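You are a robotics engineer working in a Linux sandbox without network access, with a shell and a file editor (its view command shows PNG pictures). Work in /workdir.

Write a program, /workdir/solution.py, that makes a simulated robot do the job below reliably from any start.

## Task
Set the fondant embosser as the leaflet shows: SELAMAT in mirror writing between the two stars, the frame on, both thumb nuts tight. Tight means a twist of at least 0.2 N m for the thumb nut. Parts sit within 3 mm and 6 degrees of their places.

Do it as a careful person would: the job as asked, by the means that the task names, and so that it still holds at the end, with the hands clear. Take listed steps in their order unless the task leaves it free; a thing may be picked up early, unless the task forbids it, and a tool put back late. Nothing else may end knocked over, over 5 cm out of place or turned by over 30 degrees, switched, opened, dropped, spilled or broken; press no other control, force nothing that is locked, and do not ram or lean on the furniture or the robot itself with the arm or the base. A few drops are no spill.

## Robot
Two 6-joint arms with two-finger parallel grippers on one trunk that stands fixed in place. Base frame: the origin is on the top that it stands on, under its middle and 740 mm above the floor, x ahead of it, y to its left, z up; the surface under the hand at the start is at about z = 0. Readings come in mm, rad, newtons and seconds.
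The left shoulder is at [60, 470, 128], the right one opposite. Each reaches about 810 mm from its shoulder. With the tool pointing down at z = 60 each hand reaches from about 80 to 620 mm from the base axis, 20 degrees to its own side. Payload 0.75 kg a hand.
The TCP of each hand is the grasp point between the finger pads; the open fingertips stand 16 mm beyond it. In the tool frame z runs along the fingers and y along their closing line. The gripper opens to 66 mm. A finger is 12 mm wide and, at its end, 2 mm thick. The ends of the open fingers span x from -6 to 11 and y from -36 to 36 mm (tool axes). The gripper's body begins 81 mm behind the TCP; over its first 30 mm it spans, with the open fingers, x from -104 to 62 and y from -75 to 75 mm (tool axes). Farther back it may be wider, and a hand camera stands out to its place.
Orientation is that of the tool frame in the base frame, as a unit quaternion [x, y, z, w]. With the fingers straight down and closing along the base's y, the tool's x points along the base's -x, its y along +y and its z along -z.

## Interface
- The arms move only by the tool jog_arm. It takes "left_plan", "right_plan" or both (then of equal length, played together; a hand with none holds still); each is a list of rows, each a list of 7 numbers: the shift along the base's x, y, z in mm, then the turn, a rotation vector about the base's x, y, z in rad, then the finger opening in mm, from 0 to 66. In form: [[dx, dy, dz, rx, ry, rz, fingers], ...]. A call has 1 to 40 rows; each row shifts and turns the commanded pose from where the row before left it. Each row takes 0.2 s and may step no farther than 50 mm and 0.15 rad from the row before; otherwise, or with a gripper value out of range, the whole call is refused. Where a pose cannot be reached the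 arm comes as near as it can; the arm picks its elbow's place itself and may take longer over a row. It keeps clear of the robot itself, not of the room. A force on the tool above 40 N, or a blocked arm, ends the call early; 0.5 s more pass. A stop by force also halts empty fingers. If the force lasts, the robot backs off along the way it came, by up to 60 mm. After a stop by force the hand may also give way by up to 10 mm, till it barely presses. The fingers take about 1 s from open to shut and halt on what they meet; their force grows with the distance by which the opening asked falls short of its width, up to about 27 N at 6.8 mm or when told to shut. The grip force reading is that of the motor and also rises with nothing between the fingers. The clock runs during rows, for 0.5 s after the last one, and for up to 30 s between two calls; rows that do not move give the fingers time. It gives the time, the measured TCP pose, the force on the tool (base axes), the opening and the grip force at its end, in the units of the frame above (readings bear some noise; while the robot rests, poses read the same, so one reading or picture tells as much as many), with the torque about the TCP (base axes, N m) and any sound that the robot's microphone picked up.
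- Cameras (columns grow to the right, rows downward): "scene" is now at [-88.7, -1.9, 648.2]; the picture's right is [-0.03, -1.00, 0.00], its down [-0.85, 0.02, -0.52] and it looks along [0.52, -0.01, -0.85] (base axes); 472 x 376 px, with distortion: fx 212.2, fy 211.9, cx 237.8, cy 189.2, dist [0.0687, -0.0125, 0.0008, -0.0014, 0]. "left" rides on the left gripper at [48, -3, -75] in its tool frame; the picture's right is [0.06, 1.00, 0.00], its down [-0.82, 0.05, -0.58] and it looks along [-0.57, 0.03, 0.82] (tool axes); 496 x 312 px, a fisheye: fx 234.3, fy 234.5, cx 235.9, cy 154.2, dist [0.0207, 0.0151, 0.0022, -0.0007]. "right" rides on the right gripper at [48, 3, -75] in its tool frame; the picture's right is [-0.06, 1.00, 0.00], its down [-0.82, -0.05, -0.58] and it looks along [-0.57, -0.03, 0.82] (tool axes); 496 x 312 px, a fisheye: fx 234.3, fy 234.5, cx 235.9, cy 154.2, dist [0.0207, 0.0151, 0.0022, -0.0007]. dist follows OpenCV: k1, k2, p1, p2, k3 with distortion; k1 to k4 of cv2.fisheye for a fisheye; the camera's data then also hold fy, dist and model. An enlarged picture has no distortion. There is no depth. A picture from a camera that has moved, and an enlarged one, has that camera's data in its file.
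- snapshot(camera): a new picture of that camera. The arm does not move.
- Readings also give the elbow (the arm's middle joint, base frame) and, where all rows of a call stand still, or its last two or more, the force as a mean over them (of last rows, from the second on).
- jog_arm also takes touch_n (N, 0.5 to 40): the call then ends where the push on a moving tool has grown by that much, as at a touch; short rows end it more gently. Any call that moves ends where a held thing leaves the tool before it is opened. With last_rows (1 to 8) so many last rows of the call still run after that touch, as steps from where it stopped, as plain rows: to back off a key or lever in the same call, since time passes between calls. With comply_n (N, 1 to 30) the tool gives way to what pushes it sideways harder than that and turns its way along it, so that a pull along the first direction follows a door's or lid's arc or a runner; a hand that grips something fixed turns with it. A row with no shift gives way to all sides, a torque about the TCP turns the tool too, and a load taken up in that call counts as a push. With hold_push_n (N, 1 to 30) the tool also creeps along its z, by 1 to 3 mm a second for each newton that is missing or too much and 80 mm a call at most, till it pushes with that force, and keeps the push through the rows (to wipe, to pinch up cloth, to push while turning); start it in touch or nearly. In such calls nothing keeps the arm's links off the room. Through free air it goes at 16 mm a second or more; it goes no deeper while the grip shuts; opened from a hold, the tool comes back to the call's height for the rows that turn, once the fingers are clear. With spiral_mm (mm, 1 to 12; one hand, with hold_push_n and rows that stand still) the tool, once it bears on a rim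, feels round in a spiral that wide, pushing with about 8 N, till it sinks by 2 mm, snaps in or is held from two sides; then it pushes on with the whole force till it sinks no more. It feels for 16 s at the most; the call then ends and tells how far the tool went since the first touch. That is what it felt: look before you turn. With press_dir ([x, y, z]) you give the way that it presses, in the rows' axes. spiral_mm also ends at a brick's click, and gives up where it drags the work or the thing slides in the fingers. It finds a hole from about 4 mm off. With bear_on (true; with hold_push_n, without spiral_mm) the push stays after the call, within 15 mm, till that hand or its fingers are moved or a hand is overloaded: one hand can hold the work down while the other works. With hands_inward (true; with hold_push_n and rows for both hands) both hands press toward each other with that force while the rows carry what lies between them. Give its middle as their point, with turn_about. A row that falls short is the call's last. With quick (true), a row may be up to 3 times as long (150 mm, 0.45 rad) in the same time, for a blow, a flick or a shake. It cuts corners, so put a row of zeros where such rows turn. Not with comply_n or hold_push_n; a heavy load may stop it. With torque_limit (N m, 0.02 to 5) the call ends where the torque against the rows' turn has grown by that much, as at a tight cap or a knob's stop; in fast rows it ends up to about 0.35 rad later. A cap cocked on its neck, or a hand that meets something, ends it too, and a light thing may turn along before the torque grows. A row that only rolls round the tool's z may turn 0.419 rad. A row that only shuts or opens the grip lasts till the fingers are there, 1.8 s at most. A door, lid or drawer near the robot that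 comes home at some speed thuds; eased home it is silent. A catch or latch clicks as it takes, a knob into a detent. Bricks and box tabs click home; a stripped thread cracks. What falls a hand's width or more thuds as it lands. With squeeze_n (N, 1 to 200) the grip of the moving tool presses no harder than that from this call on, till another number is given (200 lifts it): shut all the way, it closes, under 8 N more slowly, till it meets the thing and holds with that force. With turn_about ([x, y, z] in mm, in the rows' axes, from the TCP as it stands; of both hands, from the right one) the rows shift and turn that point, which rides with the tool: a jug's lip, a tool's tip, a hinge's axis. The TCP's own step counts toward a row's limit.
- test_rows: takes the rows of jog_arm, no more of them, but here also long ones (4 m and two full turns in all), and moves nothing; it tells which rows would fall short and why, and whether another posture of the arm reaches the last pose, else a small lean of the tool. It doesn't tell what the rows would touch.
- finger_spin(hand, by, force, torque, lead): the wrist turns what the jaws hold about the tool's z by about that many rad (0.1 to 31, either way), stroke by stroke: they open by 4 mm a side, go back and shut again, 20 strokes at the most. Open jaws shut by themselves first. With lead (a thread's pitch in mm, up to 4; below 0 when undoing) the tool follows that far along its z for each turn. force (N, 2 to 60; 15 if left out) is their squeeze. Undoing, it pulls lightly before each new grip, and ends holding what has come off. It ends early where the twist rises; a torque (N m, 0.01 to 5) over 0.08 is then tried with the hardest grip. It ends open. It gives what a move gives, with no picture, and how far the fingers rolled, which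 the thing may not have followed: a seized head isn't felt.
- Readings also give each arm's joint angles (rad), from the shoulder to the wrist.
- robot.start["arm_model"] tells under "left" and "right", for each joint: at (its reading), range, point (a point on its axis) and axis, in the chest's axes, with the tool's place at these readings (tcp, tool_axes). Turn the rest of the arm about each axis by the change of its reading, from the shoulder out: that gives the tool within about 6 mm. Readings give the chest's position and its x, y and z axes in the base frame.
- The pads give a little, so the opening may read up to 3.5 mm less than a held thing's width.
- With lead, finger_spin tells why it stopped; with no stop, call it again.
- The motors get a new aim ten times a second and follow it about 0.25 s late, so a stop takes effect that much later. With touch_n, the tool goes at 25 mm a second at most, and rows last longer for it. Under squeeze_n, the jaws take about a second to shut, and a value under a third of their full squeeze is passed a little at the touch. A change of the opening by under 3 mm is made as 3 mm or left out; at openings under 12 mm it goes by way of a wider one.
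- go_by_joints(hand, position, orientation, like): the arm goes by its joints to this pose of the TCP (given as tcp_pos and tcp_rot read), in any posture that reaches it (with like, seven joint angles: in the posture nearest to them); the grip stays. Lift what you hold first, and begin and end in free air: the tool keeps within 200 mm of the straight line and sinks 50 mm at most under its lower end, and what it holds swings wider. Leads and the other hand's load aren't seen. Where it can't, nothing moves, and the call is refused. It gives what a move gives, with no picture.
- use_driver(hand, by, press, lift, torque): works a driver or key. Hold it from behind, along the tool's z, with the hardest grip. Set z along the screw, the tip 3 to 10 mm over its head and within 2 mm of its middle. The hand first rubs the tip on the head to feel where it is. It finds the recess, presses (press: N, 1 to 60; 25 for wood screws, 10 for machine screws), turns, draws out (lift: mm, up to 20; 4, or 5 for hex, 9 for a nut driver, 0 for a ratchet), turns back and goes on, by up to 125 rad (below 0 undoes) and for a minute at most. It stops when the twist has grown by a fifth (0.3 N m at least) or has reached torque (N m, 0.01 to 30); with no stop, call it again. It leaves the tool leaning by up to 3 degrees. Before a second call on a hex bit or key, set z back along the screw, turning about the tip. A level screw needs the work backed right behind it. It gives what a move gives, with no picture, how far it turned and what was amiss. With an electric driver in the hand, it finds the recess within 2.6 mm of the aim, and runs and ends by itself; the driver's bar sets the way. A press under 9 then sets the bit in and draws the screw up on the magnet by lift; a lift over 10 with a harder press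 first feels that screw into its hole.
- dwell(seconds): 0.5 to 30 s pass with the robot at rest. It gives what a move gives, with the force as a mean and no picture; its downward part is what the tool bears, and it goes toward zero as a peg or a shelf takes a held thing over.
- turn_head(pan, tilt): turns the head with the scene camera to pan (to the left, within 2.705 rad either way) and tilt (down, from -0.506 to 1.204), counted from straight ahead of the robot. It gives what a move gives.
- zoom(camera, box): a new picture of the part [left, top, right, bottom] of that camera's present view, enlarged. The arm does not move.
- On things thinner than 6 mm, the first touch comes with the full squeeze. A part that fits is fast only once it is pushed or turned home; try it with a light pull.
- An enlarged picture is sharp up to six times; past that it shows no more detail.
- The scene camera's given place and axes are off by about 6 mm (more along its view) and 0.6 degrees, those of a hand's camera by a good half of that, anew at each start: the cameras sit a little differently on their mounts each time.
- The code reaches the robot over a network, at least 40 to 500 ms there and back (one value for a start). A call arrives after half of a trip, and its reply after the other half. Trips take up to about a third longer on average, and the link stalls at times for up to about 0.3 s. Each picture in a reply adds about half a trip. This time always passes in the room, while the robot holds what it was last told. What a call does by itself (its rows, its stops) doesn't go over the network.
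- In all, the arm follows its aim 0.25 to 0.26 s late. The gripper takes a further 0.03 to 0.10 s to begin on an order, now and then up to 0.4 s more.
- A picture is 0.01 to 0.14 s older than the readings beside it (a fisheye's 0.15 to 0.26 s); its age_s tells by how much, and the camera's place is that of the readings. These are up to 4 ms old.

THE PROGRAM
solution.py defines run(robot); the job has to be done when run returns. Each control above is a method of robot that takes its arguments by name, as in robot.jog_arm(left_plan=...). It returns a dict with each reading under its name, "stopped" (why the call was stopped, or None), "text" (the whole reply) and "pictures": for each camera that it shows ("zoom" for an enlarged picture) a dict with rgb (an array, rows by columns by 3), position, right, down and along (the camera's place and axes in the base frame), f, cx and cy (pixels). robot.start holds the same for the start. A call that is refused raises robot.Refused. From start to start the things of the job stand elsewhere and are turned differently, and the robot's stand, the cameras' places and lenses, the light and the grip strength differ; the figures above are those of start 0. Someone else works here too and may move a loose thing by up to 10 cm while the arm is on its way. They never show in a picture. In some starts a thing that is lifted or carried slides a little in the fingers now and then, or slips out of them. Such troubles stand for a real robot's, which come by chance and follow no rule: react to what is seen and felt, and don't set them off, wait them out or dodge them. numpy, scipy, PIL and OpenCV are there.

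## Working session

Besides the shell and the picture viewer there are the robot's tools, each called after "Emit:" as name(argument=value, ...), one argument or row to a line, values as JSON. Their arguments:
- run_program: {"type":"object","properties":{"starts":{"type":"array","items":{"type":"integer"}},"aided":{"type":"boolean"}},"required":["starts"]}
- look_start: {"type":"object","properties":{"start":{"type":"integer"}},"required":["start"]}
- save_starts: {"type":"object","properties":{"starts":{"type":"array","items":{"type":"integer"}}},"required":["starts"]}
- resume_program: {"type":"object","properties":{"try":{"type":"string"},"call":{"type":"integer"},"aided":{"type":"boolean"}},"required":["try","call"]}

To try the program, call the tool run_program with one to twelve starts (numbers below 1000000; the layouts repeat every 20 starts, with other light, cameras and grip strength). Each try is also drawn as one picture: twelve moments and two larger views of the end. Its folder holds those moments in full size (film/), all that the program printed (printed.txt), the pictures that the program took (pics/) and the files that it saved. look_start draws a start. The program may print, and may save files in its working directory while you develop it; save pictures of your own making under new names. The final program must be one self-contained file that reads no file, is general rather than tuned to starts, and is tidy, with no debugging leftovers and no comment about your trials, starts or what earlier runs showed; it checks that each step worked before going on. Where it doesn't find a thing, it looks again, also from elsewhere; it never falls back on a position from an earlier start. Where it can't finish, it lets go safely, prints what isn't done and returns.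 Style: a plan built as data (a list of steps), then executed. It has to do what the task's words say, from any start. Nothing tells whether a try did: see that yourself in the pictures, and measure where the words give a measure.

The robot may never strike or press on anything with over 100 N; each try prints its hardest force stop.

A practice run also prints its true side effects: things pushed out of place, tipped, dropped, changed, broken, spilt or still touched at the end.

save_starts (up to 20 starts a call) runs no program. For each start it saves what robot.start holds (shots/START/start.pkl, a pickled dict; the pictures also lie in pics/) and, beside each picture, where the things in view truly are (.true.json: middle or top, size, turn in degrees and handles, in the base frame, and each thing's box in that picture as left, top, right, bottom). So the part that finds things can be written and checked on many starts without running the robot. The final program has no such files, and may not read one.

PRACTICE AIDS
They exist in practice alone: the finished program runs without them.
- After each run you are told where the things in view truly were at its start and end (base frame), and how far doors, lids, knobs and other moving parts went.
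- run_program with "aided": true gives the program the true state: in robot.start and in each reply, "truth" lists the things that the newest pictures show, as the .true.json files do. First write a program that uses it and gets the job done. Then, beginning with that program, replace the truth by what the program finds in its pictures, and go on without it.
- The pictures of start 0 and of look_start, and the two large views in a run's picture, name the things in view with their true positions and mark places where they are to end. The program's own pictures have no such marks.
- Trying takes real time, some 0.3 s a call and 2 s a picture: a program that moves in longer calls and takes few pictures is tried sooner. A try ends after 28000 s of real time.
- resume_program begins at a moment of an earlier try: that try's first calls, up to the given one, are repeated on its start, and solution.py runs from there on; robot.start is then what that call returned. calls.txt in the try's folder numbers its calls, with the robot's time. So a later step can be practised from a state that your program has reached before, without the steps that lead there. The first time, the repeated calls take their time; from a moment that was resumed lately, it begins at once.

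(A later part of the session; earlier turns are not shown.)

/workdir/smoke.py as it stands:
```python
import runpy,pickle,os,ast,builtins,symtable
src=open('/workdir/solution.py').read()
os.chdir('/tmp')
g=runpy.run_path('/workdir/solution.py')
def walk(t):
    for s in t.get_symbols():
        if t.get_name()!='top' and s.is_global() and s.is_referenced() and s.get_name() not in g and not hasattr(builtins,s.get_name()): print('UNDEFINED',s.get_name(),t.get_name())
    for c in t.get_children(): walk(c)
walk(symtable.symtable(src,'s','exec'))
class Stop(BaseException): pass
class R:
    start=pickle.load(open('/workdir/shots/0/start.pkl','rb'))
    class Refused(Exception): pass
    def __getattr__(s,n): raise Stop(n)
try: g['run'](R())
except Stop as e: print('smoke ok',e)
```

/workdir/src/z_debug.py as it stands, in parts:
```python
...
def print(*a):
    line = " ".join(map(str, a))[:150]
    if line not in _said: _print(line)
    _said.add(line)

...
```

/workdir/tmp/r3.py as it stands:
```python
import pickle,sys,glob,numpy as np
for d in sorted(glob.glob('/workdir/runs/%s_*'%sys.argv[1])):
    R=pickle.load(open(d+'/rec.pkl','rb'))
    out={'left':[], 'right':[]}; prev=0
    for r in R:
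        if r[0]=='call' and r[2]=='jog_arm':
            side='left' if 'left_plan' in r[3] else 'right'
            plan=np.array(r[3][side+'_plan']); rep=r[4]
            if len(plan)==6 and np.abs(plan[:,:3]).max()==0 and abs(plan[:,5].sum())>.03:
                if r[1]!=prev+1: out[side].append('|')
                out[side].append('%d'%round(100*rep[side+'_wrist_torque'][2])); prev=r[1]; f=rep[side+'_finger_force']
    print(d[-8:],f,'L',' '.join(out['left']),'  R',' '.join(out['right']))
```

Emit:
run_program(
  starts=[2033,2025],
  aided=true,
)

```text
start 2033: the program ran to its end; ended at 1463 s after 797 calls; force stops 0; side effects: none; picture: runs/054_start2033/film.png
truly, at the start (base frame, mm): star tile middle [225.0, 73.0, 26.0], turned -3.0 degrees; letter t tile middle [269.0, -397.0, 26.0], turned 133.0 degrees; letter a tile middle [395.0, 161.0, 26.0], turned 150.0 degrees; letter m tile middle [371.0, -206.0, 26.0], turned 171.0 degrees; letter a tile middle [234.0, 5.0, 26.0], turned 89.0 degrees; letter l tile middle [202.0, -136.0, 26.0], turned -26.0 degrees; letter e tile middle [397.0, 322.0, 26.0], turned 154.0 degrees; letter s tile middle [325.0, 296.0, 26.0], turned -141.0 degrees; star tile middle [374.0, -338.0, 26.0], turned -120.0 degrees; clamp frame middle [425.0, -35.0, 28.0], turned -90.0 degrees; thumb nut middle [425.0, -245.0, 24.0], turned 180.0 degrees; thumb nut middle [440.0, -298.0, 24.0], turned 88.0 degrees; embosser bed middle [305.0, -35.0, 34.0], turned -90.0 degrees; embosser work board middle [325.0, -35.0, 12.0], turned -90.0 degrees; fondant embosser leaflet middle [636.0, -61.0, 133.0], turned -98.0 degrees
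truly, at the end (base frame, mm): star tile middle [300.0, 64.0, 38.0], turned -89.0 degrees; letter t tile middle [301.0, 38.0, 38.0], turned -89.0 degrees; letter a tile middle [301.0, -34.0, 38.0], turned -89.0 degrees; letter m tile middle [301.0, -10.0, 38.0], turned -90.0 degrees; letter a tile middle [301.0, 15.0, 38.0], turned -89.0 degrees; letter l tile middle [302.0, -59.0, 38.0], turned -89.0 degrees; letter e tile middle [302.0, -83.0, 38.0], turned -89.0 degrees; letter s tile middle [302.0, -108.0, 38.0], turned -89.0 degrees; star tile middle [302.0, -133.0, 38.0], turned -89.0 degrees; clamp frame middle [301.0, -35.0, 35.0], turned -89.0 degrees; thumb nut middle [300.0, 104.0, 49.0], turned -22.0 degrees; thumb nut middle [303.0, -172.0, 49.0], turned 62.0 degrees; embosser bed middle [302.0, -34.0, 34.0], turned -89.0 degrees
The embosser is set.
calls 797 pictures 177 cpu 86

start 2025: the program ran to its end; ended at 1523 s after 772 calls; force stops 0; side effects: none; picture: runs/054_start2025/film.png
truly, at the start (base frame, mm): star tile middle [242.0, 301.0, 26.0], turned 173.0 degrees; letter t tile middle [186.0, -279.0, 26.0], turned -146.0 degrees; letter a tile middle [371.0, 36.0, 26.0], turned -173.0 degrees; letter m tile middle [315.0, -249.0, 26.0], turned 8.0 degrees; letter a tile middle [158.0, 130.0, 19.0], turned 77.0 degrees; letter l tile middle [212.0, -383.0, 26.0], turned 150.0 degrees; letter e tile middle [289.0, 265.0, 26.0], turned 93.0 degrees; letter s tile middle [322.0, 217.0, 26.0], turned 56.0 degrees; star tile middle [288.0, -390.0, 26.0], turned -28.0 degrees; clamp frame middle [425.0, -35.0, 28.0], turned -90.0 degrees; thumb nut middle [425.0, -245.0, 24.0], turned 180.0 degrees; thumb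 nut middle [425.0, -310.0, 24.0], turned 180.0 degrees; embosser bed middle [305.0, -35.0, 34.0], turned -90.0 degrees; embosser work board middle [325.0, -35.0, 12.0], turned -90.0 degrees; fondant embosser leaflet middle [612.0, -69.0, 133.0], turned -95.0 degrees
truly, at the end (base frame, mm): star tile middle [303.0, 64.0, 38.0], turned 90.0 degrees; letter t tile middle [304.0, 38.0, 38.0], turned -90.0 degrees; letter a tile middle [303.0, 15.0, 38.0], turned -90.0 degrees; letter m tile middle [304.0, -10.0, 38.0], turned -90.0 degrees; letter a tile middle [304.0, -35.0, 38.0], turned -90.0 degrees; letter l tile middle [305.0, -59.0, 38.0], turned -90.0 degrees; letter e tile middle [304.0, -84.0, 38.0], turned -90.0 degrees; letter s tile middle [304.0, -109.0, 38.0], turned 91.0 degrees; star tile middle [305.0, -133.0, 38.0], turned -90.0 degrees; clamp frame middle [304.0, -35.0, 35.0], turned -90.0 degrees; thumb nut middle [304.0, 103.0, 49.0], turned -22.0 degrees; thumb nut middle [305.0, -173.0, 49.0], turned 159.0 degrees
The embosser is set.
calls 772 pictures 174 cpu 96
```

```bash
cd /workdir && cp solution_final_053.py.txt solution.py && python3 smoke.py && python3 tmp/r3.py 054
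```

```text
smoke ok jog_arm
tart2025 24.7 L | 12 10 1 14 19 20 23 23 26 28 31 29 29 26 | 37 29 24 24 21 | 25 23 24 22 18   R | 13 8 12 20 21 25 29 28 29 30 30 30 29 29 | 30 22 28 23 25 | 25 27 25 15 19 | 23 23 23 16 17
tart2033 19.9 L | -2 8 11 16 13 14 18 20 22 24 19 25 25 21 | 26 25 25 21 19 | 23 22 16 20 18 | 24 20 20 16 16 | 17 20 14 15 12 10 11 18 25 26 30 30 26 27   R | 12 2 9 12 17 14 21 21 26 26 29 28 27 23 | 26 27 26 26 22 | 28 26 23 30 24 | 23 25 22 23 18 | 21 26 24 16 12 11
```

```bash
cd /workdir && cat > tmp/u5.py <<'E'
import pickle,sys,numpy as np
np.set_printoptions(precision=1,suppress=True,linewidth=170)
R=pickle.load(open(f'/workdir/runs/{sys.argv[1]}/rec.pkl','rb'))
steps={}
for l in open(f'/workdir/runs/{sys.argv[1]}/notes.txt'):
    if l.startswith('STEP'): steps[int(l.split()[-2])]=l.strip()
last=None
for e in R:
    if e[0]!='call': continue
    if e[1] in steps and ('nut' in steps[e[1]] or 'frame' in steps[e[1]]): print(steps[e[1]])
    tr=e[4].get('truth')
    if tr:
        b=[(t['name'][:9],t['centre'][:2]) for t in tr if t['name']=='embosser bed']
        n=[(t['centre'],t['yaw']) for t in tr if 'nut' in t['name'] and abs(t['centre'][0]-303)<12]
        if b and b!=last: print(e[1],e[2],b,n); last=b
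E
python3 tmp/u5.py 054_start2033; n=$(grep -n "STEP tighten the left" runs/054_start2033/notes.txt | head -1 | cut -d: -f1); sed -n "$n,+150p" runs/054_start2033/notes.txt | grep -E "roll|settle|STEP|STOP" | cut -c1-150 | head -70
```

```text
1 jog_arm [('embosser ', [305.0, -35.0])] []
STEP seat the frame 326 573.9
STEP seat the left thumb nut 357 635.9
STEP seat the left thumb nut 374 675.9
STEP tighten the left thumb nut 400 721.5
509 jog_arm [('embosser ', [304.0, -35.0])] [([303.0, 103.0, 49.0], -18.0)]
552 jog_arm [('embosser ', [303.0, -35.0])] [([302.0, 103.0, 49.0], -21.0)]
559 jog_arm [('embosser ', [303.0, -34.0])] [([302.0, 104.0, 49.0], -21.0)]
566 jog_arm [('embosser ', [302.0, -34.0])] [([300.0, 104.0, 49.0], -22.0)]
STEP seat the right thumb nut 571 1060.7
STEP tighten the right thumb nut 599 1110.1
649 jog_arm [('embosser ', [303.0, -34.0])] [([300.0, 104.0, 49.0], -22.0), ([305.0, -172.0, 51.0], -66.0)]
717 jog_arm [('embosser ', [302.0, -34.0])] [([300.0, 104.0, 49.0], -22.0), ([304.0, -172.0, 49.0], 74.0)]
STEP tighten the left thumb nut 400 721.5
  roll -2.67 [322.88 102.4   86.02] 38.9 0.2 -0.02 [([305.0, 103.0, 55.0], -4.0)]
  settle 2 0.59 [-0.58  0.08 -1.6   0.23  0.02 -0.21]
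  roll 2.69 [322.7  102.16  66.69] 25.7 19.4 -0.01 [([305.0, 103.0, 54.0], 50.0)]
  roll -2.69 [323.63  99.88  87.38] 38.6 0.1 0.03 [([305.0, 103.0, 54.0], 50.0)]
  settle 2 0.56 [-0.31  0.24  0.41  0.07  0.02  0.06]
  roll 2.69 [322.69 102.29  64.35] 25.4 20.2 0.03 [([305.0, 103.0, 53.0], 104.0)]
  roll -2.69 [322.65  99.09  84.46] 39.3 0.0 0.03 [([305.0, 103.0, 53.0], 103.0)]
  settle 2 0.61 [ 0.04 -0.27 -1.05 -0.28 -0.21  0.13]
  roll 2.69 [322.67 102.14  65.28] 25.7 19.8 0.05 [([305.0, 103.0, 52.0], 158.0)]
  roll -2.69 [324.3   99.39  84.95] 38.6 0.0 -0.03 [([305.0, 103.0, 52.0], 158.0)]
  settle 3 0.34 [-0.21 -0.05  0.41 -0.22  0.02  0.08]
  roll 2.69 [322.49 102.01  62.52] 26.1 19.9 0.03 [([305.0, 103.0, 51.0], -148.0)]
  roll -2.69 [323.74  98.95  85.41] 38.9 0.1 -0.01 [([305.0, 103.0, 51.0], -149.0)]
  settle 1 0.97 [-0.52 -0.62  1.28 -0.16 -0.07  0.14]
  roll 2.69 [322.41 102.09  60.95] 25.7 20.0 0.01 [([305.0, 103.0, 50.0], -96.0)]
  roll -2.69 [324.17  99.33  82.55] 38.9 0.2 -0.02 [([305.0, 103.0, 50.0], -96.0)]
  settle 3 0.45 [ 0.31 -0.26  0.61 -0.4   0.02  0.1 ]
  roll 2.69 [322.19 102.5   61.33] 25.4 19.8 -0.0 [([305.0, 103.0, 50.0], -45.0)]
  roll -2.69 [323.88  97.76  83.53] 39.3 0.0 -0.02 [([305.0, 103.0, 50.0], -45.0)]
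  settle 3 0.63 [ 0.19 -0.5   0.79 -0.59 -0.24  0.02]
  roll 2.69 [322.43 102.28  60.07] 25.4 20.4 0.04 [([305.0, 103.0, 49.0], 13.0)]
  roll -2.69 [324.24 100.22  81.53] 39.3 0.1 -0.04 [([305.0, 103.0, 49.0], 13.0)]
  settle 1 0.92 [ 0.77 -0.11  0.84 -0.17 -0.51 -0.06]
STOPPED 488 jog_arm stopped in row 5 (left hand): the torque grew by the amount asked; the commanded pose is now the measured one
  roll -2.16 [322.52 103.7   59.15] 25.4 20.1 -0.17 [([305.0, 103.0, 49.0], -9.0)]
  roll -2.31 [322.33 103.75  60.43] 39.3 0.1 -0.03 [([305.0, 103.0, 49.0], -8.0)]
  settle 2 0.78 [ 0.27 -0.21  0.31 -1.03 -0.02 -0.36]
  roll -2.27 [322.82 106.27  60.37] 25.7 20.0 -0.01 [([305.0, 103.0, 49.0], -8.0)]
  roll -2.23 [323.03 106.47  60.39] 25.7 20.2 0.09 [([305.0, 103.0, 49.0], -9.0)]
  roll -2.19 [323.31 106.7   60.47] 25.4 20.1 0.1 [([305.0, 103.0, 49.0], -9.0)]
  roll -2.15 [323.62 106.9   60.49] 25.4 20.1 0.16 [([305.0, 103.0, 49.0], -9.0)]
  roll -2.11 [323.81 107.02  60.49] 25.4 20.0 0.13 [([305.0, 103.0, 49.0], -10.0)]
  roll -2.07 [324.12 107.03  60.7 ] 25.4 20.1 0.14 [([305.0, 103.0, 49.0], -12.0)]
  roll -2.03 [324.21 107.14  60.7 ] 25.4 20.6 0.18 [([305.0, 103.0, 49.0], -13.0)]
  roll -1.99 [324.31 107.16  60.69] 25.4 19.9 0.2 [([304.0, 103.0, 49.0], -14.0)]
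  roll -1.95 [324.51 107.18  60.69] 25.4 20.0 0.22 [([304.0, 103.0, 49.0], -16.0)]
  roll -1.91 [324.51 107.3   60.59] 25.4 20.5 0.24 [([304.0, 103.0, 49.0], -17.0)]
  roll -1.87 [324.91 107.53  60.57] 25.7 20.2 0.19 [([304.0, 103.0, 49.0], -18.0)]
  roll -1.83 [325.31 107.64  60.78] 25.7 19.6 0.24 [([304.0, 103.0, 49.0], -18.0)]
  roll -1.79 [325.61 107.76  60.88] 25.7 19.3 0.25 [([304.0, 103.0, 49.0], -18.0)]
  roll -1.75 [324.81 107.84  61.1 ] 26.1 20.1 0.2 [([303.0, 103.0, 49.0], -18.0)]
  roll -1.9 [323.4  106.8   62.59] 38.9 0.1 -0.01 [([303.0, 103.0, 49.0], -18.0)]
  settle 4 1.34 [-0.66 -0.55 -0.87 -0.76 -0.39 -0.32]
  roll -1.86 [322.44 106.24  61.16] 25.7 19.8 0.26 [([303.0, 103.0, 49.0], -18.0)]
  roll -1.82 [322.85 106.45  61.07] 25.7 19.9 0.24 [([303.0, 103.0, 49.0], -19.0)]
  roll -1.78 [323.35 106.67  61.16] 25.7 20.3 0.24 [([303.0, 103.0, 49.0], -19.0)]
  roll -1.74 [323.75 106.89  61.16] 26.1 20.3 0.21 [([303.0, 103.0, 49.0], -19.0)]
  roll -1.7 [324.45 107.21  61.06] 26.1 20.1 0.18 [([303.0, 103.0, 49.0], -19.0)]
  roll -1.85 [321.23 106.33  61.06] 38.9 0.0 -0.01 [([303.0, 103.0, 49.0], -19.0)]
  settle 1 0.7 [ 0.22  0.04 -0.79 -0.51 -0.56 -0.23]
  roll -1.81 [321.87 105.35  61.08] 25.7 20.1 0.22 [([303.0, 103.0, 49.0], -19.0)]
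  roll -1.77 [322.08 105.37  61.18] 25.7 20.1 0.21 [([303.0, 103.0, 49.0], -20.0)]
  roll -1.73 [322.18 105.38  61.18] 26.1 19.7 0.15 [([303.0, 103.0, 49.0], -20.0)]
  roll -1.69 [322.49 105.4   61.18] 26.1 19.9 0.19 [([303.0, 103.0, 49.0], -20.0)]
  roll -1.65 [322.6  105.32  61.18] 26.1 19.6 0.17 [([303.0, 103.0, 49.0], -20.0)]
  roll -1.8 [322.48 105.27  61.18] 38.9 0.1 -0.01 [([303.0, 103.0, 49.0], -20.0)]
  settle 0 0.86 [-0.64  0.25 -0.78 -0.34 -0.43 -0.  ]
  roll -1.76 [322.27 105.57  61.18] 25.7 19.9 0.23 [([303.0, 103.0, 49.0], -20.0)]
  roll -1.72 [322.57 105.7   61.17] 26.1 19.7 0.19 [([303.0, 103.0, 49.0], -20.0)]
  roll -1.68 [322.98 105.52  61.06] 26.1 20.4 0.19 [([303.0, 103.0, 49.0], -21.0)]
  roll -1.64 [322.99 105.44  61.06] 26.1 20.2 0.15 [([303.0, 103.0, 49.0], -21.0)]
  roll -1.6 [323.1  105.36  61.07] 26.1 20.2 0.16 [([303.0, 103.0, 49.0], -21.0)]
  roll -1.75 [323.09 105.31  61.07] 38.9 0.1 -0.0 [([303.0, 103.0, 49.0], -21.0)]
  settle 2 0.93 [-0.6   0.47 -0.69 -0.32 -0.42  0.36]
  roll -1.71 [322.17 105.77  61.69] 26.1 20.2 0.16 [([302.0, 103.0, 49.0], -21.0)]
  roll -1.67 [322.46 105.9   61.67] 26.1 20.1 0.2 [([302.0, 103.0, 49.0], -21.0)]
  roll -1.63 [322.47 106.1   61.59] 26.1 20.0 0.14 [([302.0, 103.0, 49.0], -21.0)]
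  roll -1.59 [322.87 106.23  61.57] 26.1 20.3 0.15 [([302.0, 103.0, 49.0], -21.0)]
  roll -1.55 [322.98 106.16  61.56] 25.7 20.6 0.12 [([302.0, 103.0, 49.0], -21.0)]
```

```bash
cd /workdir && cmp solution.py solution_final_053.py.txt && echo "clean build in place"
```

```text
clean build in place
```

Emit:
run_program(
  starts=[2036,2037,2038,2039,2040,2041,2042,2043,2044,2045,2046,2047],
)

```text
start 2036: the program ran to its end; ended at 1638 s after 759 calls; force stops 0; side effects: none; picture: runs/055_start2036/film.png
truly, at the start (base frame, mm): star tile middle [179.0, 129.0, 26.0], turned -62.0 degrees; letter t tile middle [210.0, -155.0, 26.0], turned -21.0 degrees; letter a tile middle [462.0, 115.0, 26.0], turned -96.0 degrees; letter m tile middle [345.0, -295.0, 26.0], turned -93.0 degrees; letter a tile middle [202.0, -211.0, 26.0], turned 86.0 degrees; letter l tile middle [193.0, -343.0, 26.0], turned 139.0 degrees; letter e tile middle [457.0, 202.0, 26.0], turned 123.0 degrees; letter s tile middle [349.0, 152.0, 26.0], turned -87.0 degrees; star tile middle [304.0, -458.0, 26.0], turned -72.0 degrees; clamp frame middle [425.0, -85.0, 28.0], turned -90.0 degrees; thumb nut middle [425.0, -295.0, 24.0], turned 180.0 degrees; thumb nut middle [425.0, -360.0, 24.0], turned 180.0 degrees; embosser bed middle [305.0, -85.0, 34.0], turned -90.0 degrees; embosser work board middle [325.0, -85.0, 12.0], turned -90.0 degrees; fondant embosser leaflet middle [596.0, -69.0, 133.0], turned -91.0 degrees
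truly, at the end (base frame, mm): star tile middle [304.0, 13.0, 38.0], turned -90.0 degrees; letter t tile middle [303.0, -11.0, 38.0], turned -90.0 degrees; letter a tile middle [304.0, -85.0, 38.0], turned -90.0 degrees; letter m tile middle [303.0, -61.0, 38.0], turned -90.0 degrees; letter a tile middle [304.0, -36.0, 38.0], turned -91.0 degrees; letter l tile middle [303.0, -110.0, 38.0], turned -90.0 degrees; letter e tile middle [303.0, -134.0, 38.0], turned -90.0 degrees; letter s tile middle [303.0, -159.0, 38.0], turned -90.0 degrees; star tile middle [303.0, -184.0, 38.0], turned -90.0 degrees; clamp frame middle [303.0, -85.0, 35.0], turned -90.0 degrees; thumb nut middle [304.0, 53.0, 49.0], turned -20.0 degrees; thumb nut middle [303.0, -223.0, 49.0], turned 133.0 degrees; embosser bed middle [304.0, -85.0, 34.0], turned -90.0 degrees; embosser work board middle [325.0, -85.0, 12.0], turned -90.0 degrees
The embosser is set.

start 2037: the program ran to its end; ended at 1575 s after 721 calls; force stops 0; side effects: none; picture: runs/055_start2037/film.png
truly, at the start (base frame, mm): star tile middle [177.0, 102.0, 26.0], turned 175.0 degrees; letter t tile middle [219.0, -22.0, 26.0], turned 82.0 degrees; letter a tile middle [301.0, 231.0, 26.0], turned 94.0 degrees; letter m tile middle [330.0, -176.0, 26.0], turned 179.0 degrees; letter a tile middle [234.0, 126.0, 26.0], turned -20.0 degrees; letter l tile middle [201.0, -161.0, 26.0], turned 38.0 degrees; letter e tile middle [506.0, 298.0, 10.0], turned 135.0 degrees; letter s tile middle [399.0, 374.0, 26.0], turned 55.0 degrees; star tile middle [442.0, -357.0, 26.0], turned 81.0 degrees; clamp frame middle [425.0, 15.0, 28.0], turned -90.0 degrees; thumb nut middle [429.0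, -176.0, 24.0], turned -136.0 degrees; thumb nut middle [425.0, -241.0, 24.0], turned 60.0 degrees; embosser bed middle [305.0, 15.0, 34.0], turned -90.0 degrees; embosser work board middle [325.0, 15.0, 12.0], turned -90.0 degrees; fondant embosser leaflet middle [602.0, 54.0, 133.0], turned -94.0 degrees
truly, at the end (base frame, mm): star tile middle [305.0, 113.0, 38.0], turned 90.0 degrees; letter t tile middle [305.0, 88.0, 38.0], turned -90.0 degrees; letter a tile middle [305.0, 14.0, 38.0], turned -91.0 degrees; letter m tile middle [305.0, 38.0, 38.0], turned -90.0 degrees; letter a tile middle [305.0, 63.0, 38.0], turned -90.0 degrees; letter l tile middle [305.0, -10.0, 38.0], turned -90.0 degrees; letter e tile middle [305.0, -34.0, 38.0], turned -90.0 degrees; letter s tile middle [305.0, -59.0, 38.0], turned 90.0 degrees; star tile middle [304.0, -84.0, 38.0], turned 90.0 degrees; clamp frame middle [305.0, 15.0, 35.0], turned -90.0 degrees; thumb nut middle [305.0, 152.0, 49.0], turned 55.0 degrees; thumb nut middle [305.0, -124.0, 49.0], turned 37.0 degrees
seat the left thumb nut: the right arm stopped: stopped in row 5 (right hand): the held thing left the tool; the commanded pose is now the measured one
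The embosser is set.

start 2038: the program ran to its end; ended at 1354 s after 745 calls; force stops 0; side effects: none; picture: runs/055_start2038/film.png
truly, at the start (base frame, mm): star tile middle [177.0, 167.0, 26.0], turned 26.0 degrees; letter t tile middle [229.0, -64.0, 26.0], turned -169.0 degrees; letter a tile middle [379.0, 147.0, 26.0], turned -105.0 degrees; letter m tile middle [285.0, -248.0, 26.0], turned 92.0 degrees; letter a tile middle [197.0, 66.0, 26.0], turned -93.0 degrees; letter l tile middle [156.0, -134.0, 18.0], turned -101.0 degrees; letter e tile middle [397.0, 294.0, 26.0], turned -87.0 degrees; letter s tile middle [311.0, 295.0, 26.0], turned 155.0 degrees; star tile middle [291.0, -363.0, 26.0], turned -52.0 degrees; clamp frame middle [425.0, -35.0, 28.0], turned -90.0 degrees; thumb nut middle [425.0, -245.0, 24.0], turned 180.0 degrees; thumb nut middle [425.0, -310.0, 24.0], turned 180.0 degrees; embosser bed middle [305.0, -35.0, 34.0], turned -90.0 degrees; embosser work board middle [325.0, -35.0, 12.0], turned -90.0 degrees; fondant embosser leaflet middle [612.0, -65.0, 133.0], turned -90.0 degrees
truly, at the end (base frame, mm): star tile middle [305.0, 63.0, 38.0], turned 90.0 degrees; letter t tile middle [305.0, 39.0, 38.0], turned -90.0 degrees; letter a tile middle [305.0, -34.0, 38.0], turned -90.0 degrees; letter m tile middle [305.0, -11.0, 38.0], turned -90.0 degrees; letter a tile middle [305.0, 14.0, 38.0], turned -90.0 degrees; letter l tile middle [305.0, -60.0, 38.0], turned -90.0 degrees; letter e tile middle [305.0, -84.0, 38.0], turned -90.0 degrees; letter s tile middle [305.0, -109.0, 38.0], turned 90.0 degrees; star tile middle [305.0, -133.0, 38.0], turned -90.0 degrees; clamp frame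 middle [304.0, -35.0, 35.0], turned -90.0 degrees; thumb nut middle [305.0, 103.0, 49.0], turned -27.0 degrees; thumb nut middle [305.0, -173.0, 49.0], turned 156.0 degrees; embosser bed middle [305.0, -35.0, 34.0], turned -90.0 degrees
The embosser is set.

start 2039: the program ran to its end; ended at 1358 s after 708 calls; force stops 0; side effects: none; picture: runs/055_start2039/film.png
truly, at the start (base frame, mm): star tile middle [232.0, -70.0, 26.0], turned 53.0 degrees; letter t tile middle [229.0, -340.0, 26.0], turned -115.0 degrees; letter a tile middle [472.0, 181.0, 26.0], turned -177.0 degrees; letter m tile middle [345.0, -245.0, 26.0], turned -93.0 degrees; letter a tile middle [228.0, 223.0, 26.0], turned -123.0 degrees; letter l tile middle [258.0, -286.0, 26.0], turned 113.0 degrees; letter e tile middle [386.0, 297.0, 26.0], turned -65.0 degrees; letter s tile middle [275.0, 306.0, 26.0], turned 161.0 degrees; star tile middle [323.0, -388.0, 26.0], turned -25.0 degrees; clamp frame middle [425.0, -35.0, 28.0], turned -90.0 degrees; thumb nut middle [425.0, -245.0, 24.0], turned 180.0 degrees; thumb nut middle [444.0, -307.0, 24.0], turned 168.0 degrees; embosser bed middle [305.0, -35.0, 34.0], turned -90.0 degrees; embosser work board middle [325.0, -35.0, 12.0], turned -90.0 degrees; fondant embosser leaflet middle [631.0, -22.0, 133.0], turned -90.0 degrees
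truly, at the end (base frame, mm): star tile middle [303.0, 64.0, 38.0], turned -90.0 degrees; letter t tile middle [304.0, 39.0, 38.0], turned -90.0 degrees; letter a tile middle [304.0, -34.0, 38.0], turned -90.0 degrees; letter m tile middle [304.0, -10.0, 38.0], turned -90.0 degrees; letter a tile middle [304.0, 15.0, 38.0], turned -90.0 degrees; letter l tile middle [304.0, -59.0, 38.0], turned -89.0 degrees; letter e tile middle [304.0, -83.0, 38.0], turned -90.0 degrees; letter s tile middle [304.0, -109.0, 38.0], turned 90.0 degrees; star tile middle [304.0, -133.0, 38.0], turned -90.0 degrees; clamp frame middle [304.0, -34.0, 35.0], turned -90.0 degrees; thumb nut middle [304.0, 103.0, 49.0], turned 69.0 degrees; thumb nut middle [305.0, -173.0, 49.0], turned -151.0 degrees
The embosser is set.

start 2040: the program ran to its end; ended at 1462 s after 683 calls; force stops 0; side effects: none; picture: runs/055_start2040/film.png
truly, at the start (base frame, mm): star tile middle [230.0, 268.0, 26.0], turned 48.0 degrees; letter t tile middle [239.0, -301.0, 26.0], turned 96.0 degrees; letter a tile middle [428.0, 157.0, 26.0], turned -172.0 degrees; letter m tile middle [352.0, -236.0, 26.0], turned -39.0 degrees; letter a tile middle [191.0, 4.0, 26.0], turned 34.0 degrees; letter l tile middle [188.0, -104.0, 26.0], turned 164.0 degrees; letter e tile middle [389.0, 216.0, 26.0], turned -17.0 degrees; letter s tile middle [366.0, 272.0, 26.0], turned 110.0 degrees; star tile middle [368.0, -285.0, 26.0], turned -92.0 degrees; clamp frame middle [425.0, -35.0, 28.0], turned -90.0 degrees; thumb nut middle [425.0, -245.0, 24.0], turned 180.0 degrees; thumb nut middle [425.0, -310.0, 24.0], turned 180.0 degrees; embosser bed middle [305.0, -35.0, 34.0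], turned -90.0 degrees; embosser work board middle [325.0, -35.0, 12.0], turned -90.0 degrees; fondant embosser leaflet middle [642.0, -19.0, 133.0], turned -89.0 degrees
truly, at the end (base frame, mm): star tile middle [305.0, 62.0, 38.0], turned 90.0 degrees; letter t tile middle [305.0, 38.0, 38.0], turned -90.0 degrees; letter a tile middle [305.0, -35.0, 38.0], turned -90.0 degrees; letter m tile middle [305.0, -11.0, 38.0], turned -90.0 degrees; letter a tile middle [305.0, 13.0, 38.0], turned -90.0 degrees; letter l tile middle [305.0, -60.0, 38.0], turned -90.0 degrees; letter e tile middle [305.0, -84.0, 38.0], turned -90.0 degrees; letter s tile middle [305.0, -109.0, 38.0], turned 90.0 degrees; star tile middle [305.0, -133.0, 38.0], turned -90.0 degrees; clamp frame middle [305.0, -36.0, 35.0], turned -90.0 degrees; thumb nut middle [305.0, 103.0, 49.0], turned 65.0 degrees; thumb nut middle [305.0, -173.0, 49.0], turned -107.0 degrees; embosser bed middle [305.0, -35.0, 34.0], turned -90.0 degrees
The embosser is set.

start 2041: the program ran to its end; ended at 1329 s after 714 calls; force stops 0; side effects: none; picture: runs/055_start2041/film.png
truly, at the start (base frame, mm): star tile middle [178.0, 211.0, 26.0], turned -96.0 degrees; letter t tile middle [176.0, -262.0, 26.0], turned -118.0 degrees; letter a tile middle [334.0, 158.0, 26.0], turned -106.0 degrees; letter m tile middle [304.0, -245.0, 26.0], turned -121.0 degrees; letter a tile middle [233.0, 325.0, 26.0], turned -60.0 degrees; letter l tile middle [228.0, -113.0, 26.0], turned 15.0 degrees; letter e tile middle [372.0, 317.0, 26.0], turned 139.0 degrees; letter s tile middle [422.0, 186.0, 26.0], turned -11.0 degrees; star tile middle [329.0, -350.0, 26.0], turned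 13.0 degrees; clamp frame middle [425.0, -35.0, 28.0], turned -90.0 degrees; thumb nut middle [425.0, -245.0, 24.0], turned 180.0 degrees; thumb nut middle [425.0, -310.0, 24.0], turned 180.0 degrees; embosser bed middle [305.0, -35.0, 34.0], turned -90.0 degrees; embosser work board middle [325.0, -35.0, 12.0], turned -90.0 degrees; fondant embosser leaflet middle [615.0, 91.0, 133.0], turned -91.0 degrees
truly, at the end (base frame, mm): star tile middle [305.0, 63.0, 38.0], turned -90.0 degrees; letter t tile middle [306.0, 38.0, 38.0], turned -90.0 degrees; letter a tile middle [305.0, 14.0, 38.0], turned -90.0 degrees; letter m tile middle [305.0, -11.0, 38.0], turned -90.0 degrees; letter a tile middle [305.0, -35.0, 38.0], turned -90.0 degrees; letter l tile middle [305.0, -59.0, 38.0], turned -90.0 degrees; letter e tile middle [306.0, -84.0, 38.0], turned -90.0 degrees; letter s tile middle [305.0, -108.0, 38.0], turned -90.0 degrees; star tile middle [305.0, -134.0, 38.0], turned 90.0 degrees; clamp frame middle [305.0, -36.0, 35.0], turned -90.0 degrees; thumb nut middle [305.0, 103.0, 49.0], turned 52.0 degrees; thumb nut middle [305.0, -173.0, 49.0], turned -107.0 degrees
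The embosser is set.

start 2042: the program ran to its end; ended at 1191 s after 624 calls; force stops 0; side effects: none; picture: runs/055_start2042/film.png
truly, at the start (base frame, mm): star tile middle [207.0, 235.0, 26.0], turned -110.0 degrees; letter t tile middle [203.0, -130.0, 26.0], turned -67.0 degrees; letter a tile middle [345.0, 225.0, 26.0], turned -87.0 degrees; letter m tile middle [345.0, -195.0, 26.0], turned -93.0 degrees; letter a tile middle [177.0, 8.0, 26.0], turned -79.0 degrees; letter l tile middle [213.0, -279.0, 26.0], turned 128.0 degrees; letter e tile middle [401.0, 367.0, 26.0], turned 108.0 degrees; letter s tile middle [281.0, 374.0, 26.0], turned -116.0 degrees; star tile middle [449.0, -349.0, 26.0], turned 142.0 degrees; clamp frame middle [425.0, 15.0, 28.0], turned -90.0 degrees; thumb nut middle [425.0, -195.0, 24.0], turned 180.0 degrees; thumb nut middle [428.0, -240.0, 24.0], turned 3.0 degrees; embosser bed middle [305.0, 15.0, 34.0], turned -90.0 degrees; embosser work board middle [325.0, 15.0, 12.0], turned -90.0 degrees; fondant embosser leaflet middle [605.0, 60.0, 133.0], turned -87.0 degrees
truly, at the end (base frame, mm): star tile middle [304.0, 113.0, 38.0], turned -90.0 degrees; letter t tile middle [304.0, 88.0, 38.0], turned -90.0 degrees; letter a tile middle [305.0, 15.0, 38.0], turned -91.0 degrees; letter m tile middle [305.0, 40.0, 38.0], turned -90.0 degrees; letter a tile middle [305.0, 64.0, 38.0], turned -91.0 degrees; letter l tile middle [304.0, -10.0, 38.0], turned -90.0 degrees; letter e tile middle [304.0, -33.0, 38.0], turned -90.0 degrees; letter s tile middle [304.0, -58.0, 38.0], turned -90.0 degrees; star tile middle [304.0, -83.0, 38.0], turned 90.0 degrees; clamp frame middle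 [305.0, 16.0, 35.0], turned -90.0 degrees; thumb nut middle [305.0, 153.0, 49.0], turned -16.0 degrees; thumb nut middle [305.0, -123.0, 49.0], turned 41.0 degrees
The embosser is set.

start 2043: the program ran to its end; ended at 1304 s after 695 calls; force stops 0; side effects: none; picture: runs/055_start2043/film.png
truly, at the start (base frame, mm): star tile middle [230.0, 279.0, 26.0], turned -94.0 degrees; letter t tile middle [162.0, -291.0, 20.0], turned -117.0 degrees; letter a tile middle [372.0, -38.0, 26.0], turned 179.0 degrees; letter m tile middle [312.0, -243.0, 26.0], turned 110.0 degrees; letter a tile middle [182.0, 22.0, 26.0], turned -135.0 degrees; letter l tile middle [273.0, -362.0, 26.0], turned -111.0 degrees; letter e tile middle [347.0, 187.0, 26.0], turned -77.0 degrees; letter s tile middle [501.0, 231.0, 10.0], turned -5.0 degrees; star tile middle [353.0, -339.0, 26.0], turned -31.0 degrees; clamp frame middle [425.0, -35.0, 28.0], turned -90.0 degrees; thumb nut middle [435.0, -223.0, 24.0], turned -10.0 degrees; thumb nut middle [425.0, -310.0, 24.0], turned 180.0 degrees; embosser bed middle [305.0, -35.0, 34.0], turned -90.0 degrees; embosser work board middle [325.0, -35.0, 12.0], turned -90.0 degrees; fondant embosser leaflet middle [626.0, -64.0, 133.0], turned -80.0 degrees
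truly, at the end (base frame, mm): star tile middle [305.0, 63.0, 38.0], turned -90.0 degrees; letter t tile middle [304.0, 38.0, 38.0], turned -90.0 degrees; letter a tile middle [305.0, 14.0, 38.0], turned -90.0 degrees; letter m tile middle [305.0, -11.0, 38.0], turned -90.0 degrees; letter a tile middle [304.0, -35.0, 38.0], turned -90.0 degrees; letter l tile middle [304.0, -60.0, 38.0], turned -89.0 degrees; letter e tile middle [305.0, -84.0, 38.0], turned -90.0 degrees; letter s tile middle [304.0, -108.0, 38.0], turned 91.0 degrees; star tile middle [304.0, -134.0, 38.0], turned -90.0 degrees; clamp frame middle [304.0, -36.0, 35.0], turned -90.0 degrees; thumb nut middle [305.0, 103.0, 49.0], turned -126.0 degrees; thumb nut middle [305.0, -173.0, 49.0], turned -107.0 degrees; embosser bed middle [305.0, -35.0, 34.0], turned -90.0 degrees
The embosser is set.

start 2044: the program ran to its end; ended at 1544 s after 664 calls; force stops 0; side effects: none; picture: runs/055_start2044/film.png
truly, at the start (base frame, mm): star tile middle [228.0, 318.0, 26.0], turned 54.0 degrees; letter t tile middle [204.0, -140.0, 26.0], turned -124.0 degrees; letter a tile middle [387.0, 159.0, 26.0], turned 45.0 degrees; letter m tile middle [369.0, -236.0, 26.0], turned 73.0 degrees; letter a tile middle [197.0, 139.0, 26.0], turned -63.0 degrees; letter l tile middle [218.0, 37.0, 26.0], turned 28.0 degrees; letter e tile middle [308.0, 200.0, 26.0], turned 114.0 degrees; letter s tile middle [416.0, 272.0, 26.0], turned 164.0 degrees; star tile middle [403.0, -394.0, 26.0], turned 30.0 degrees; clamp frame middle [425.0, -35.0, 28.0], turned -90.0 degrees; thumb nut middle [420.0, -237.0, 24.0], turned 162.0 degrees; thumb nut middle [425.0, -310.0, 24.0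], turned 180.0 degrees; embosser bed middle [305.0, -35.0, 34.0], turned -90.0 degrees; embosser work board middle [325.0, -35.0, 12.0], turned -90.0 degrees; fondant embosser leaflet middle [620.0, -87.0, 133.0], turned -89.0 degrees
truly, at the end (base frame, mm): star tile middle [305.0, 64.0, 38.0], turned 90.0 degrees; letter t tile middle [305.0, 39.0, 38.0], turned -90.0 degrees; letter a tile middle [305.0, 15.0, 38.0], turned -90.0 degrees; letter m tile middle [304.0, -11.0, 38.0], turned -90.0 degrees; letter a tile middle [305.0, -35.0, 38.0], turned -90.0 degrees; letter l tile middle [304.0, -59.0, 38.0], turned -90.0 degrees; letter e tile middle [305.0, -83.0, 38.0], turned -90.0 degrees; letter s tile middle [304.0, -109.0, 38.0], turned 90.0 degrees; star tile middle [304.0, -133.0, 38.0], turned 90.0 degrees; clamp frame middle [305.0, -35.0, 35.0], turned -90.0 degrees; thumb nut middle [305.0, 103.0, 49.0], turned 52.0 degrees; thumb nut middle [305.0, -173.0, 49.0], turned -111.0 degrees; embosser bed middle [305.0, -35.0, 34.0], turned -90.0 degrees
seat the A in pocket 3: the part is not where it was
The embosser is set.

start 2045: the program ran to its end; ended at 1241 s after 657 calls; force stops 0; side effects: none; picture: runs/055_start2045/film.png
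truly, at the start (base frame, mm): star tile middle [242.0, 301.0, 26.0], turned 173.0 degrees; letter t tile middle [186.0, -279.0, 26.0], turned -146.0 degrees; letter a tile middle [371.0, 36.0, 26.0], turned -173.0 degrees; letter m tile middle [315.0, -249.0, 26.0], turned 8.0 degrees; letter a tile middle [158.0, 130.0, 19.0], turned 77.0 degrees; letter l tile middle [212.0, -383.0, 26.0], turned 150.0 degrees; letter e tile middle [289.0, 265.0, 26.0], turned 93.0 degrees; letter s tile middle [322.0, 217.0, 26.0], turned 56.0 degrees; star tile middle [288.0, -390.0, 26.0], turned -28.0 degrees; clamp frame middle [425.0, -35.0, 28.0], turned -90.0 degrees; thumb nut middle [425.0, -245.0, 24.0], turned 180.0 degrees; thumb nut middle [425.0, -310.0, 24.0], turned 180.0 degrees; embosser bed middle [305.0, -35.0, 34.0], turned -90.0 degrees; embosser work board middle [325.0, -35.0, 12.0], turned -90.0 degrees; fondant embosser leaflet middle [612.0, -69.0, 133.0], turned -95.0 degrees
truly, at the end (base frame, mm): star tile middle [304.0, 63.0, 38.0], turned 90.0 degrees; letter t tile middle [304.0, 38.0, 38.0], turned -90.0 degrees; letter a tile middle [304.0, 14.0, 38.0], turned -90.0 degrees; letter m tile middle [304.0, -11.0, 38.0], turned -90.0 degrees; letter a tile middle [304.0, -34.0, 38.0], turned -90.0 degrees; letter l tile middle [305.0, -59.0, 38.0], turned -90.0 degrees; letter e tile middle [305.0, -84.0, 38.0], turned -90.0 degrees; letter s tile middle [305.0, -108.0, 38.0], turned 91.0 degrees; star tile middle [306.0, -133.0, 38.0], turned -90.0 degrees; clamp frame middle [305.0, -36.0, 35.0], turned -90.0 degrees; thumb nut middle [304.0, 103.0, 49.0], turned -24.0 degrees; thumb nut middle [306.0, -173.0, 49.0], turned 144.0 degrees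; embosser bed middle [305.0, -35.0, 34.0], turned -90.0 degrees
The embosser is set.

start 2046: the program ran to its end; ended at 1455 s after 765 calls; force stops 0; side effects: none; picture: runs/055_start2046/film.png
truly, at the start (base frame, mm): star tile middle [230.0, 154.0, 26.0], turned 67.0 degrees; letter t tile middle [143.0, -322.0, 10.0], turned -145.0 degrees; letter a tile middle [372.0, 154.0, 26.0], turned 105.0 degrees; letter m tile middle [368.0, -247.0, 26.0], turned -173.0 degrees; letter a tile middle [145.0, 161.0, 10.0], turned 52.0 degrees; letter l tile middle [228.0, -359.0, 26.0], turned -70.0 degrees; letter e tile middle [460.0, 203.0, 26.0], turned -29.0 degrees; letter s tile middle [333.0, 302.0, 26.0], turned -75.0 degrees; star tile middle [316.0, -333.0, 26.0], turned -138.0 degrees; clamp frame middle [425.0, -35.0, 28.0], turned -90.0 degrees; thumb nut middle [425.0, -245.0, 24.0], turned 180.0 degrees; thumb nut middle [425.0, -310.0, 24.0], turned 180.0 degrees; embosser bed middle [305.0, -35.0, 34.0], turned -90.0 degrees; embosser work board middle [325.0, -35.0, 12.0], turned -90.0 degrees; fondant embosser leaflet middle [628.0, -102.0, 133.0], turned -86.0 degrees
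truly, at the end (base frame, mm): star tile middle [305.0, 63.0, 38.0], turned 90.0 degrees; letter t tile middle [304.0, 38.0, 38.0], turned -90.0 degrees; letter a tile middle [305.0, 14.0, 38.0], turned -90.0 degrees; letter m tile middle [305.0, -11.0, 38.0], turned -90.0 degrees; letter a tile middle [305.0, -35.0, 38.0], turned -90.0 degrees; letter l tile middle [304.0, -60.0, 38.0], turned -90.0 degrees; letter e tile middle [304.0, -85.0, 38.0], turned -90.0 degrees; letter s tile middle [304.0, -109.0, 38.0], turned -90.0 degrees; star tile middle [304.0, -134.0, 38.0], turned -90.0 degrees; clamp frame middle [304.0, -36.0, 35.0], turned -90.0 degrees; thumb nut middle [305.0, 103.0, 49.0], turned 67.0 degrees; thumb nut middle [304.0, -173.0, 49.0], turned -111.0 degrees; embosser bed middle [305.0, -35.0, 34.0], turned -90.0 degrees
The embosser is set.

start 2047: the program ran to its end; ended at 1455 s after 778 calls; force stops 0; side effects: none; picture: runs/055_start2047/film.png
truly, at the start (base frame, mm): star tile middle [145.0, 148.0, 10.0], turned 156.0 degrees; letter t tile middle [157.0, -271.0, 19.0], turned 81.0 degrees; letter a tile middle [388.0, 153.0, 26.0], turned -28.0 degrees; letter m tile middle [316.0, -240.0, 26.0], turned 81.0 degrees; letter a tile middle [201.0, -61.0, 26.0], turned -125.0 degrees; letter l tile middle [141.0, 28.0, 10.0], turned -39.0 degrees; letter e tile middle [289.0, 271.0, 26.0], turned -170.0 degrees; letter s tile middle [451.0, 257.0, 26.0], turned 154.0 degrees; star tile middle [301.0, -340.0, 26.0], turned 90.0 degrees; clamp frame middle [425.0, -35.0, 28.0], turned -90.0 degrees; thumb nut middle [425.0, -245.0, 24.0], turned 180.0 degrees; thumb nut middle [431.0, -317.0,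 24.0], turned 104.0 degrees; embosser bed middle [305.0, -35.0, 34.0], turned -90.0 degrees; embosser work board middle [325.0, -35.0, 12.0], turned -90.0 degrees; fondant embosser leaflet middle [596.0, 8.0, 133.0], turned -90.0 degrees
truly, at the end (base frame, mm): star tile middle [304.0, 64.0, 38.0], turned 90.0 degrees; letter t tile middle [304.0, 38.0, 38.0], turned -90.0 degrees; letter a tile middle [305.0, -34.0, 38.0], turned -90.0 degrees; letter m tile middle [304.0, -11.0, 38.0], turned -90.0 degrees; letter a tile middle [304.0, 15.0, 38.0], turned -90.0 degrees; letter l tile middle [304.0, -60.0, 38.0], turned -90.0 degrees; letter e tile middle [304.0, -84.0, 38.0], turned -90.0 degrees; letter s tile middle [304.0, -109.0, 38.0], turned 90.0 degrees; star tile middle [304.0, -133.0, 38.0], turned 90.0 degrees; clamp frame middle [304.0, -36.0, 35.0], turned -90.0 degrees; thumb nut middle [304.0, 103.0, 49.0], turned -27.0 degrees; thumb nut middle [304.0, -173.0, 49.0], turned 143.0 degrees
The embosser is set.
```

View /workdir/runs/055_start2037/film.png

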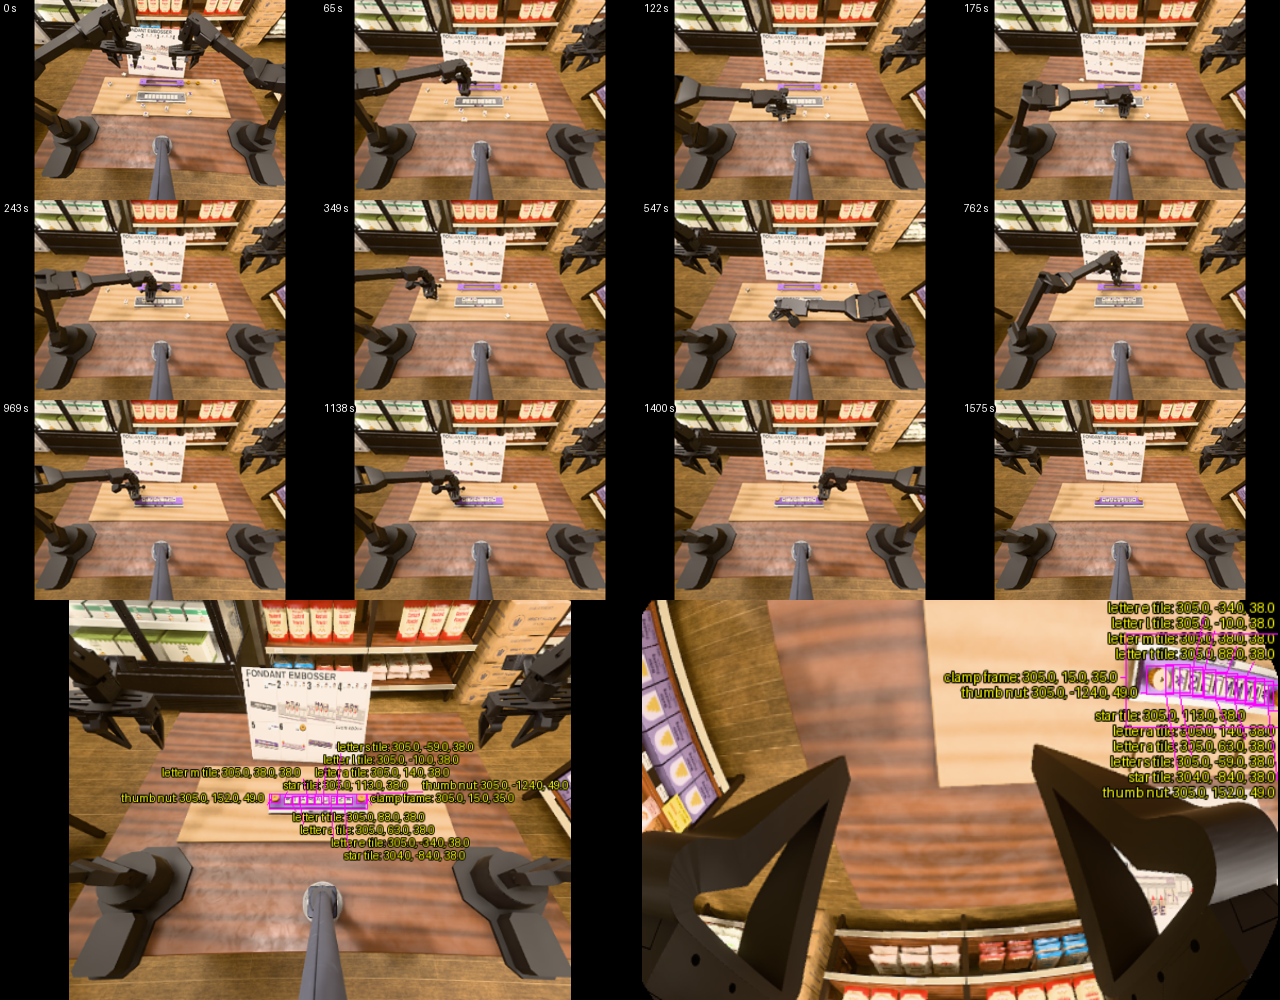

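```bash
cd /workdir && cmp solution.py runs/055_start2047/solution.py && cmp solution.py runs/053_start2024/solution.py && echo "solution.py is the file that ran all 24 tries"; grep -c "slipped" runs/052_start*/notes.txt | awk -F: '{s+=$2} END{print s" drops in the stress test"}'; grep -v "The embosser is set" runs/05[35]_start*/printed.txt | cut -c1-140
```

```text
solution.py is the file that ran all 24 tries
45 drops in the stress test
runs/053_start2025/printed.txt:seat the L in pocket 6: the part is not where it was
runs/053_start2026/printed.txt:seat the E in pocket 7: the part is not where it was
runs/053_start2030/printed.txt:seat the right thumb nut: the part is not where it was
runs/053_start2035/printed.txt:seat the T in pocket 2: the part is not where it was
runs/055_start2037/printed.txt:seat the left thumb nut: the right arm stopped: stopped in row 5 (right hand): the held thing left the tool; 
runs/055_start2044/printed.txt:seat the A in pocket 3: the part is not where it was
```

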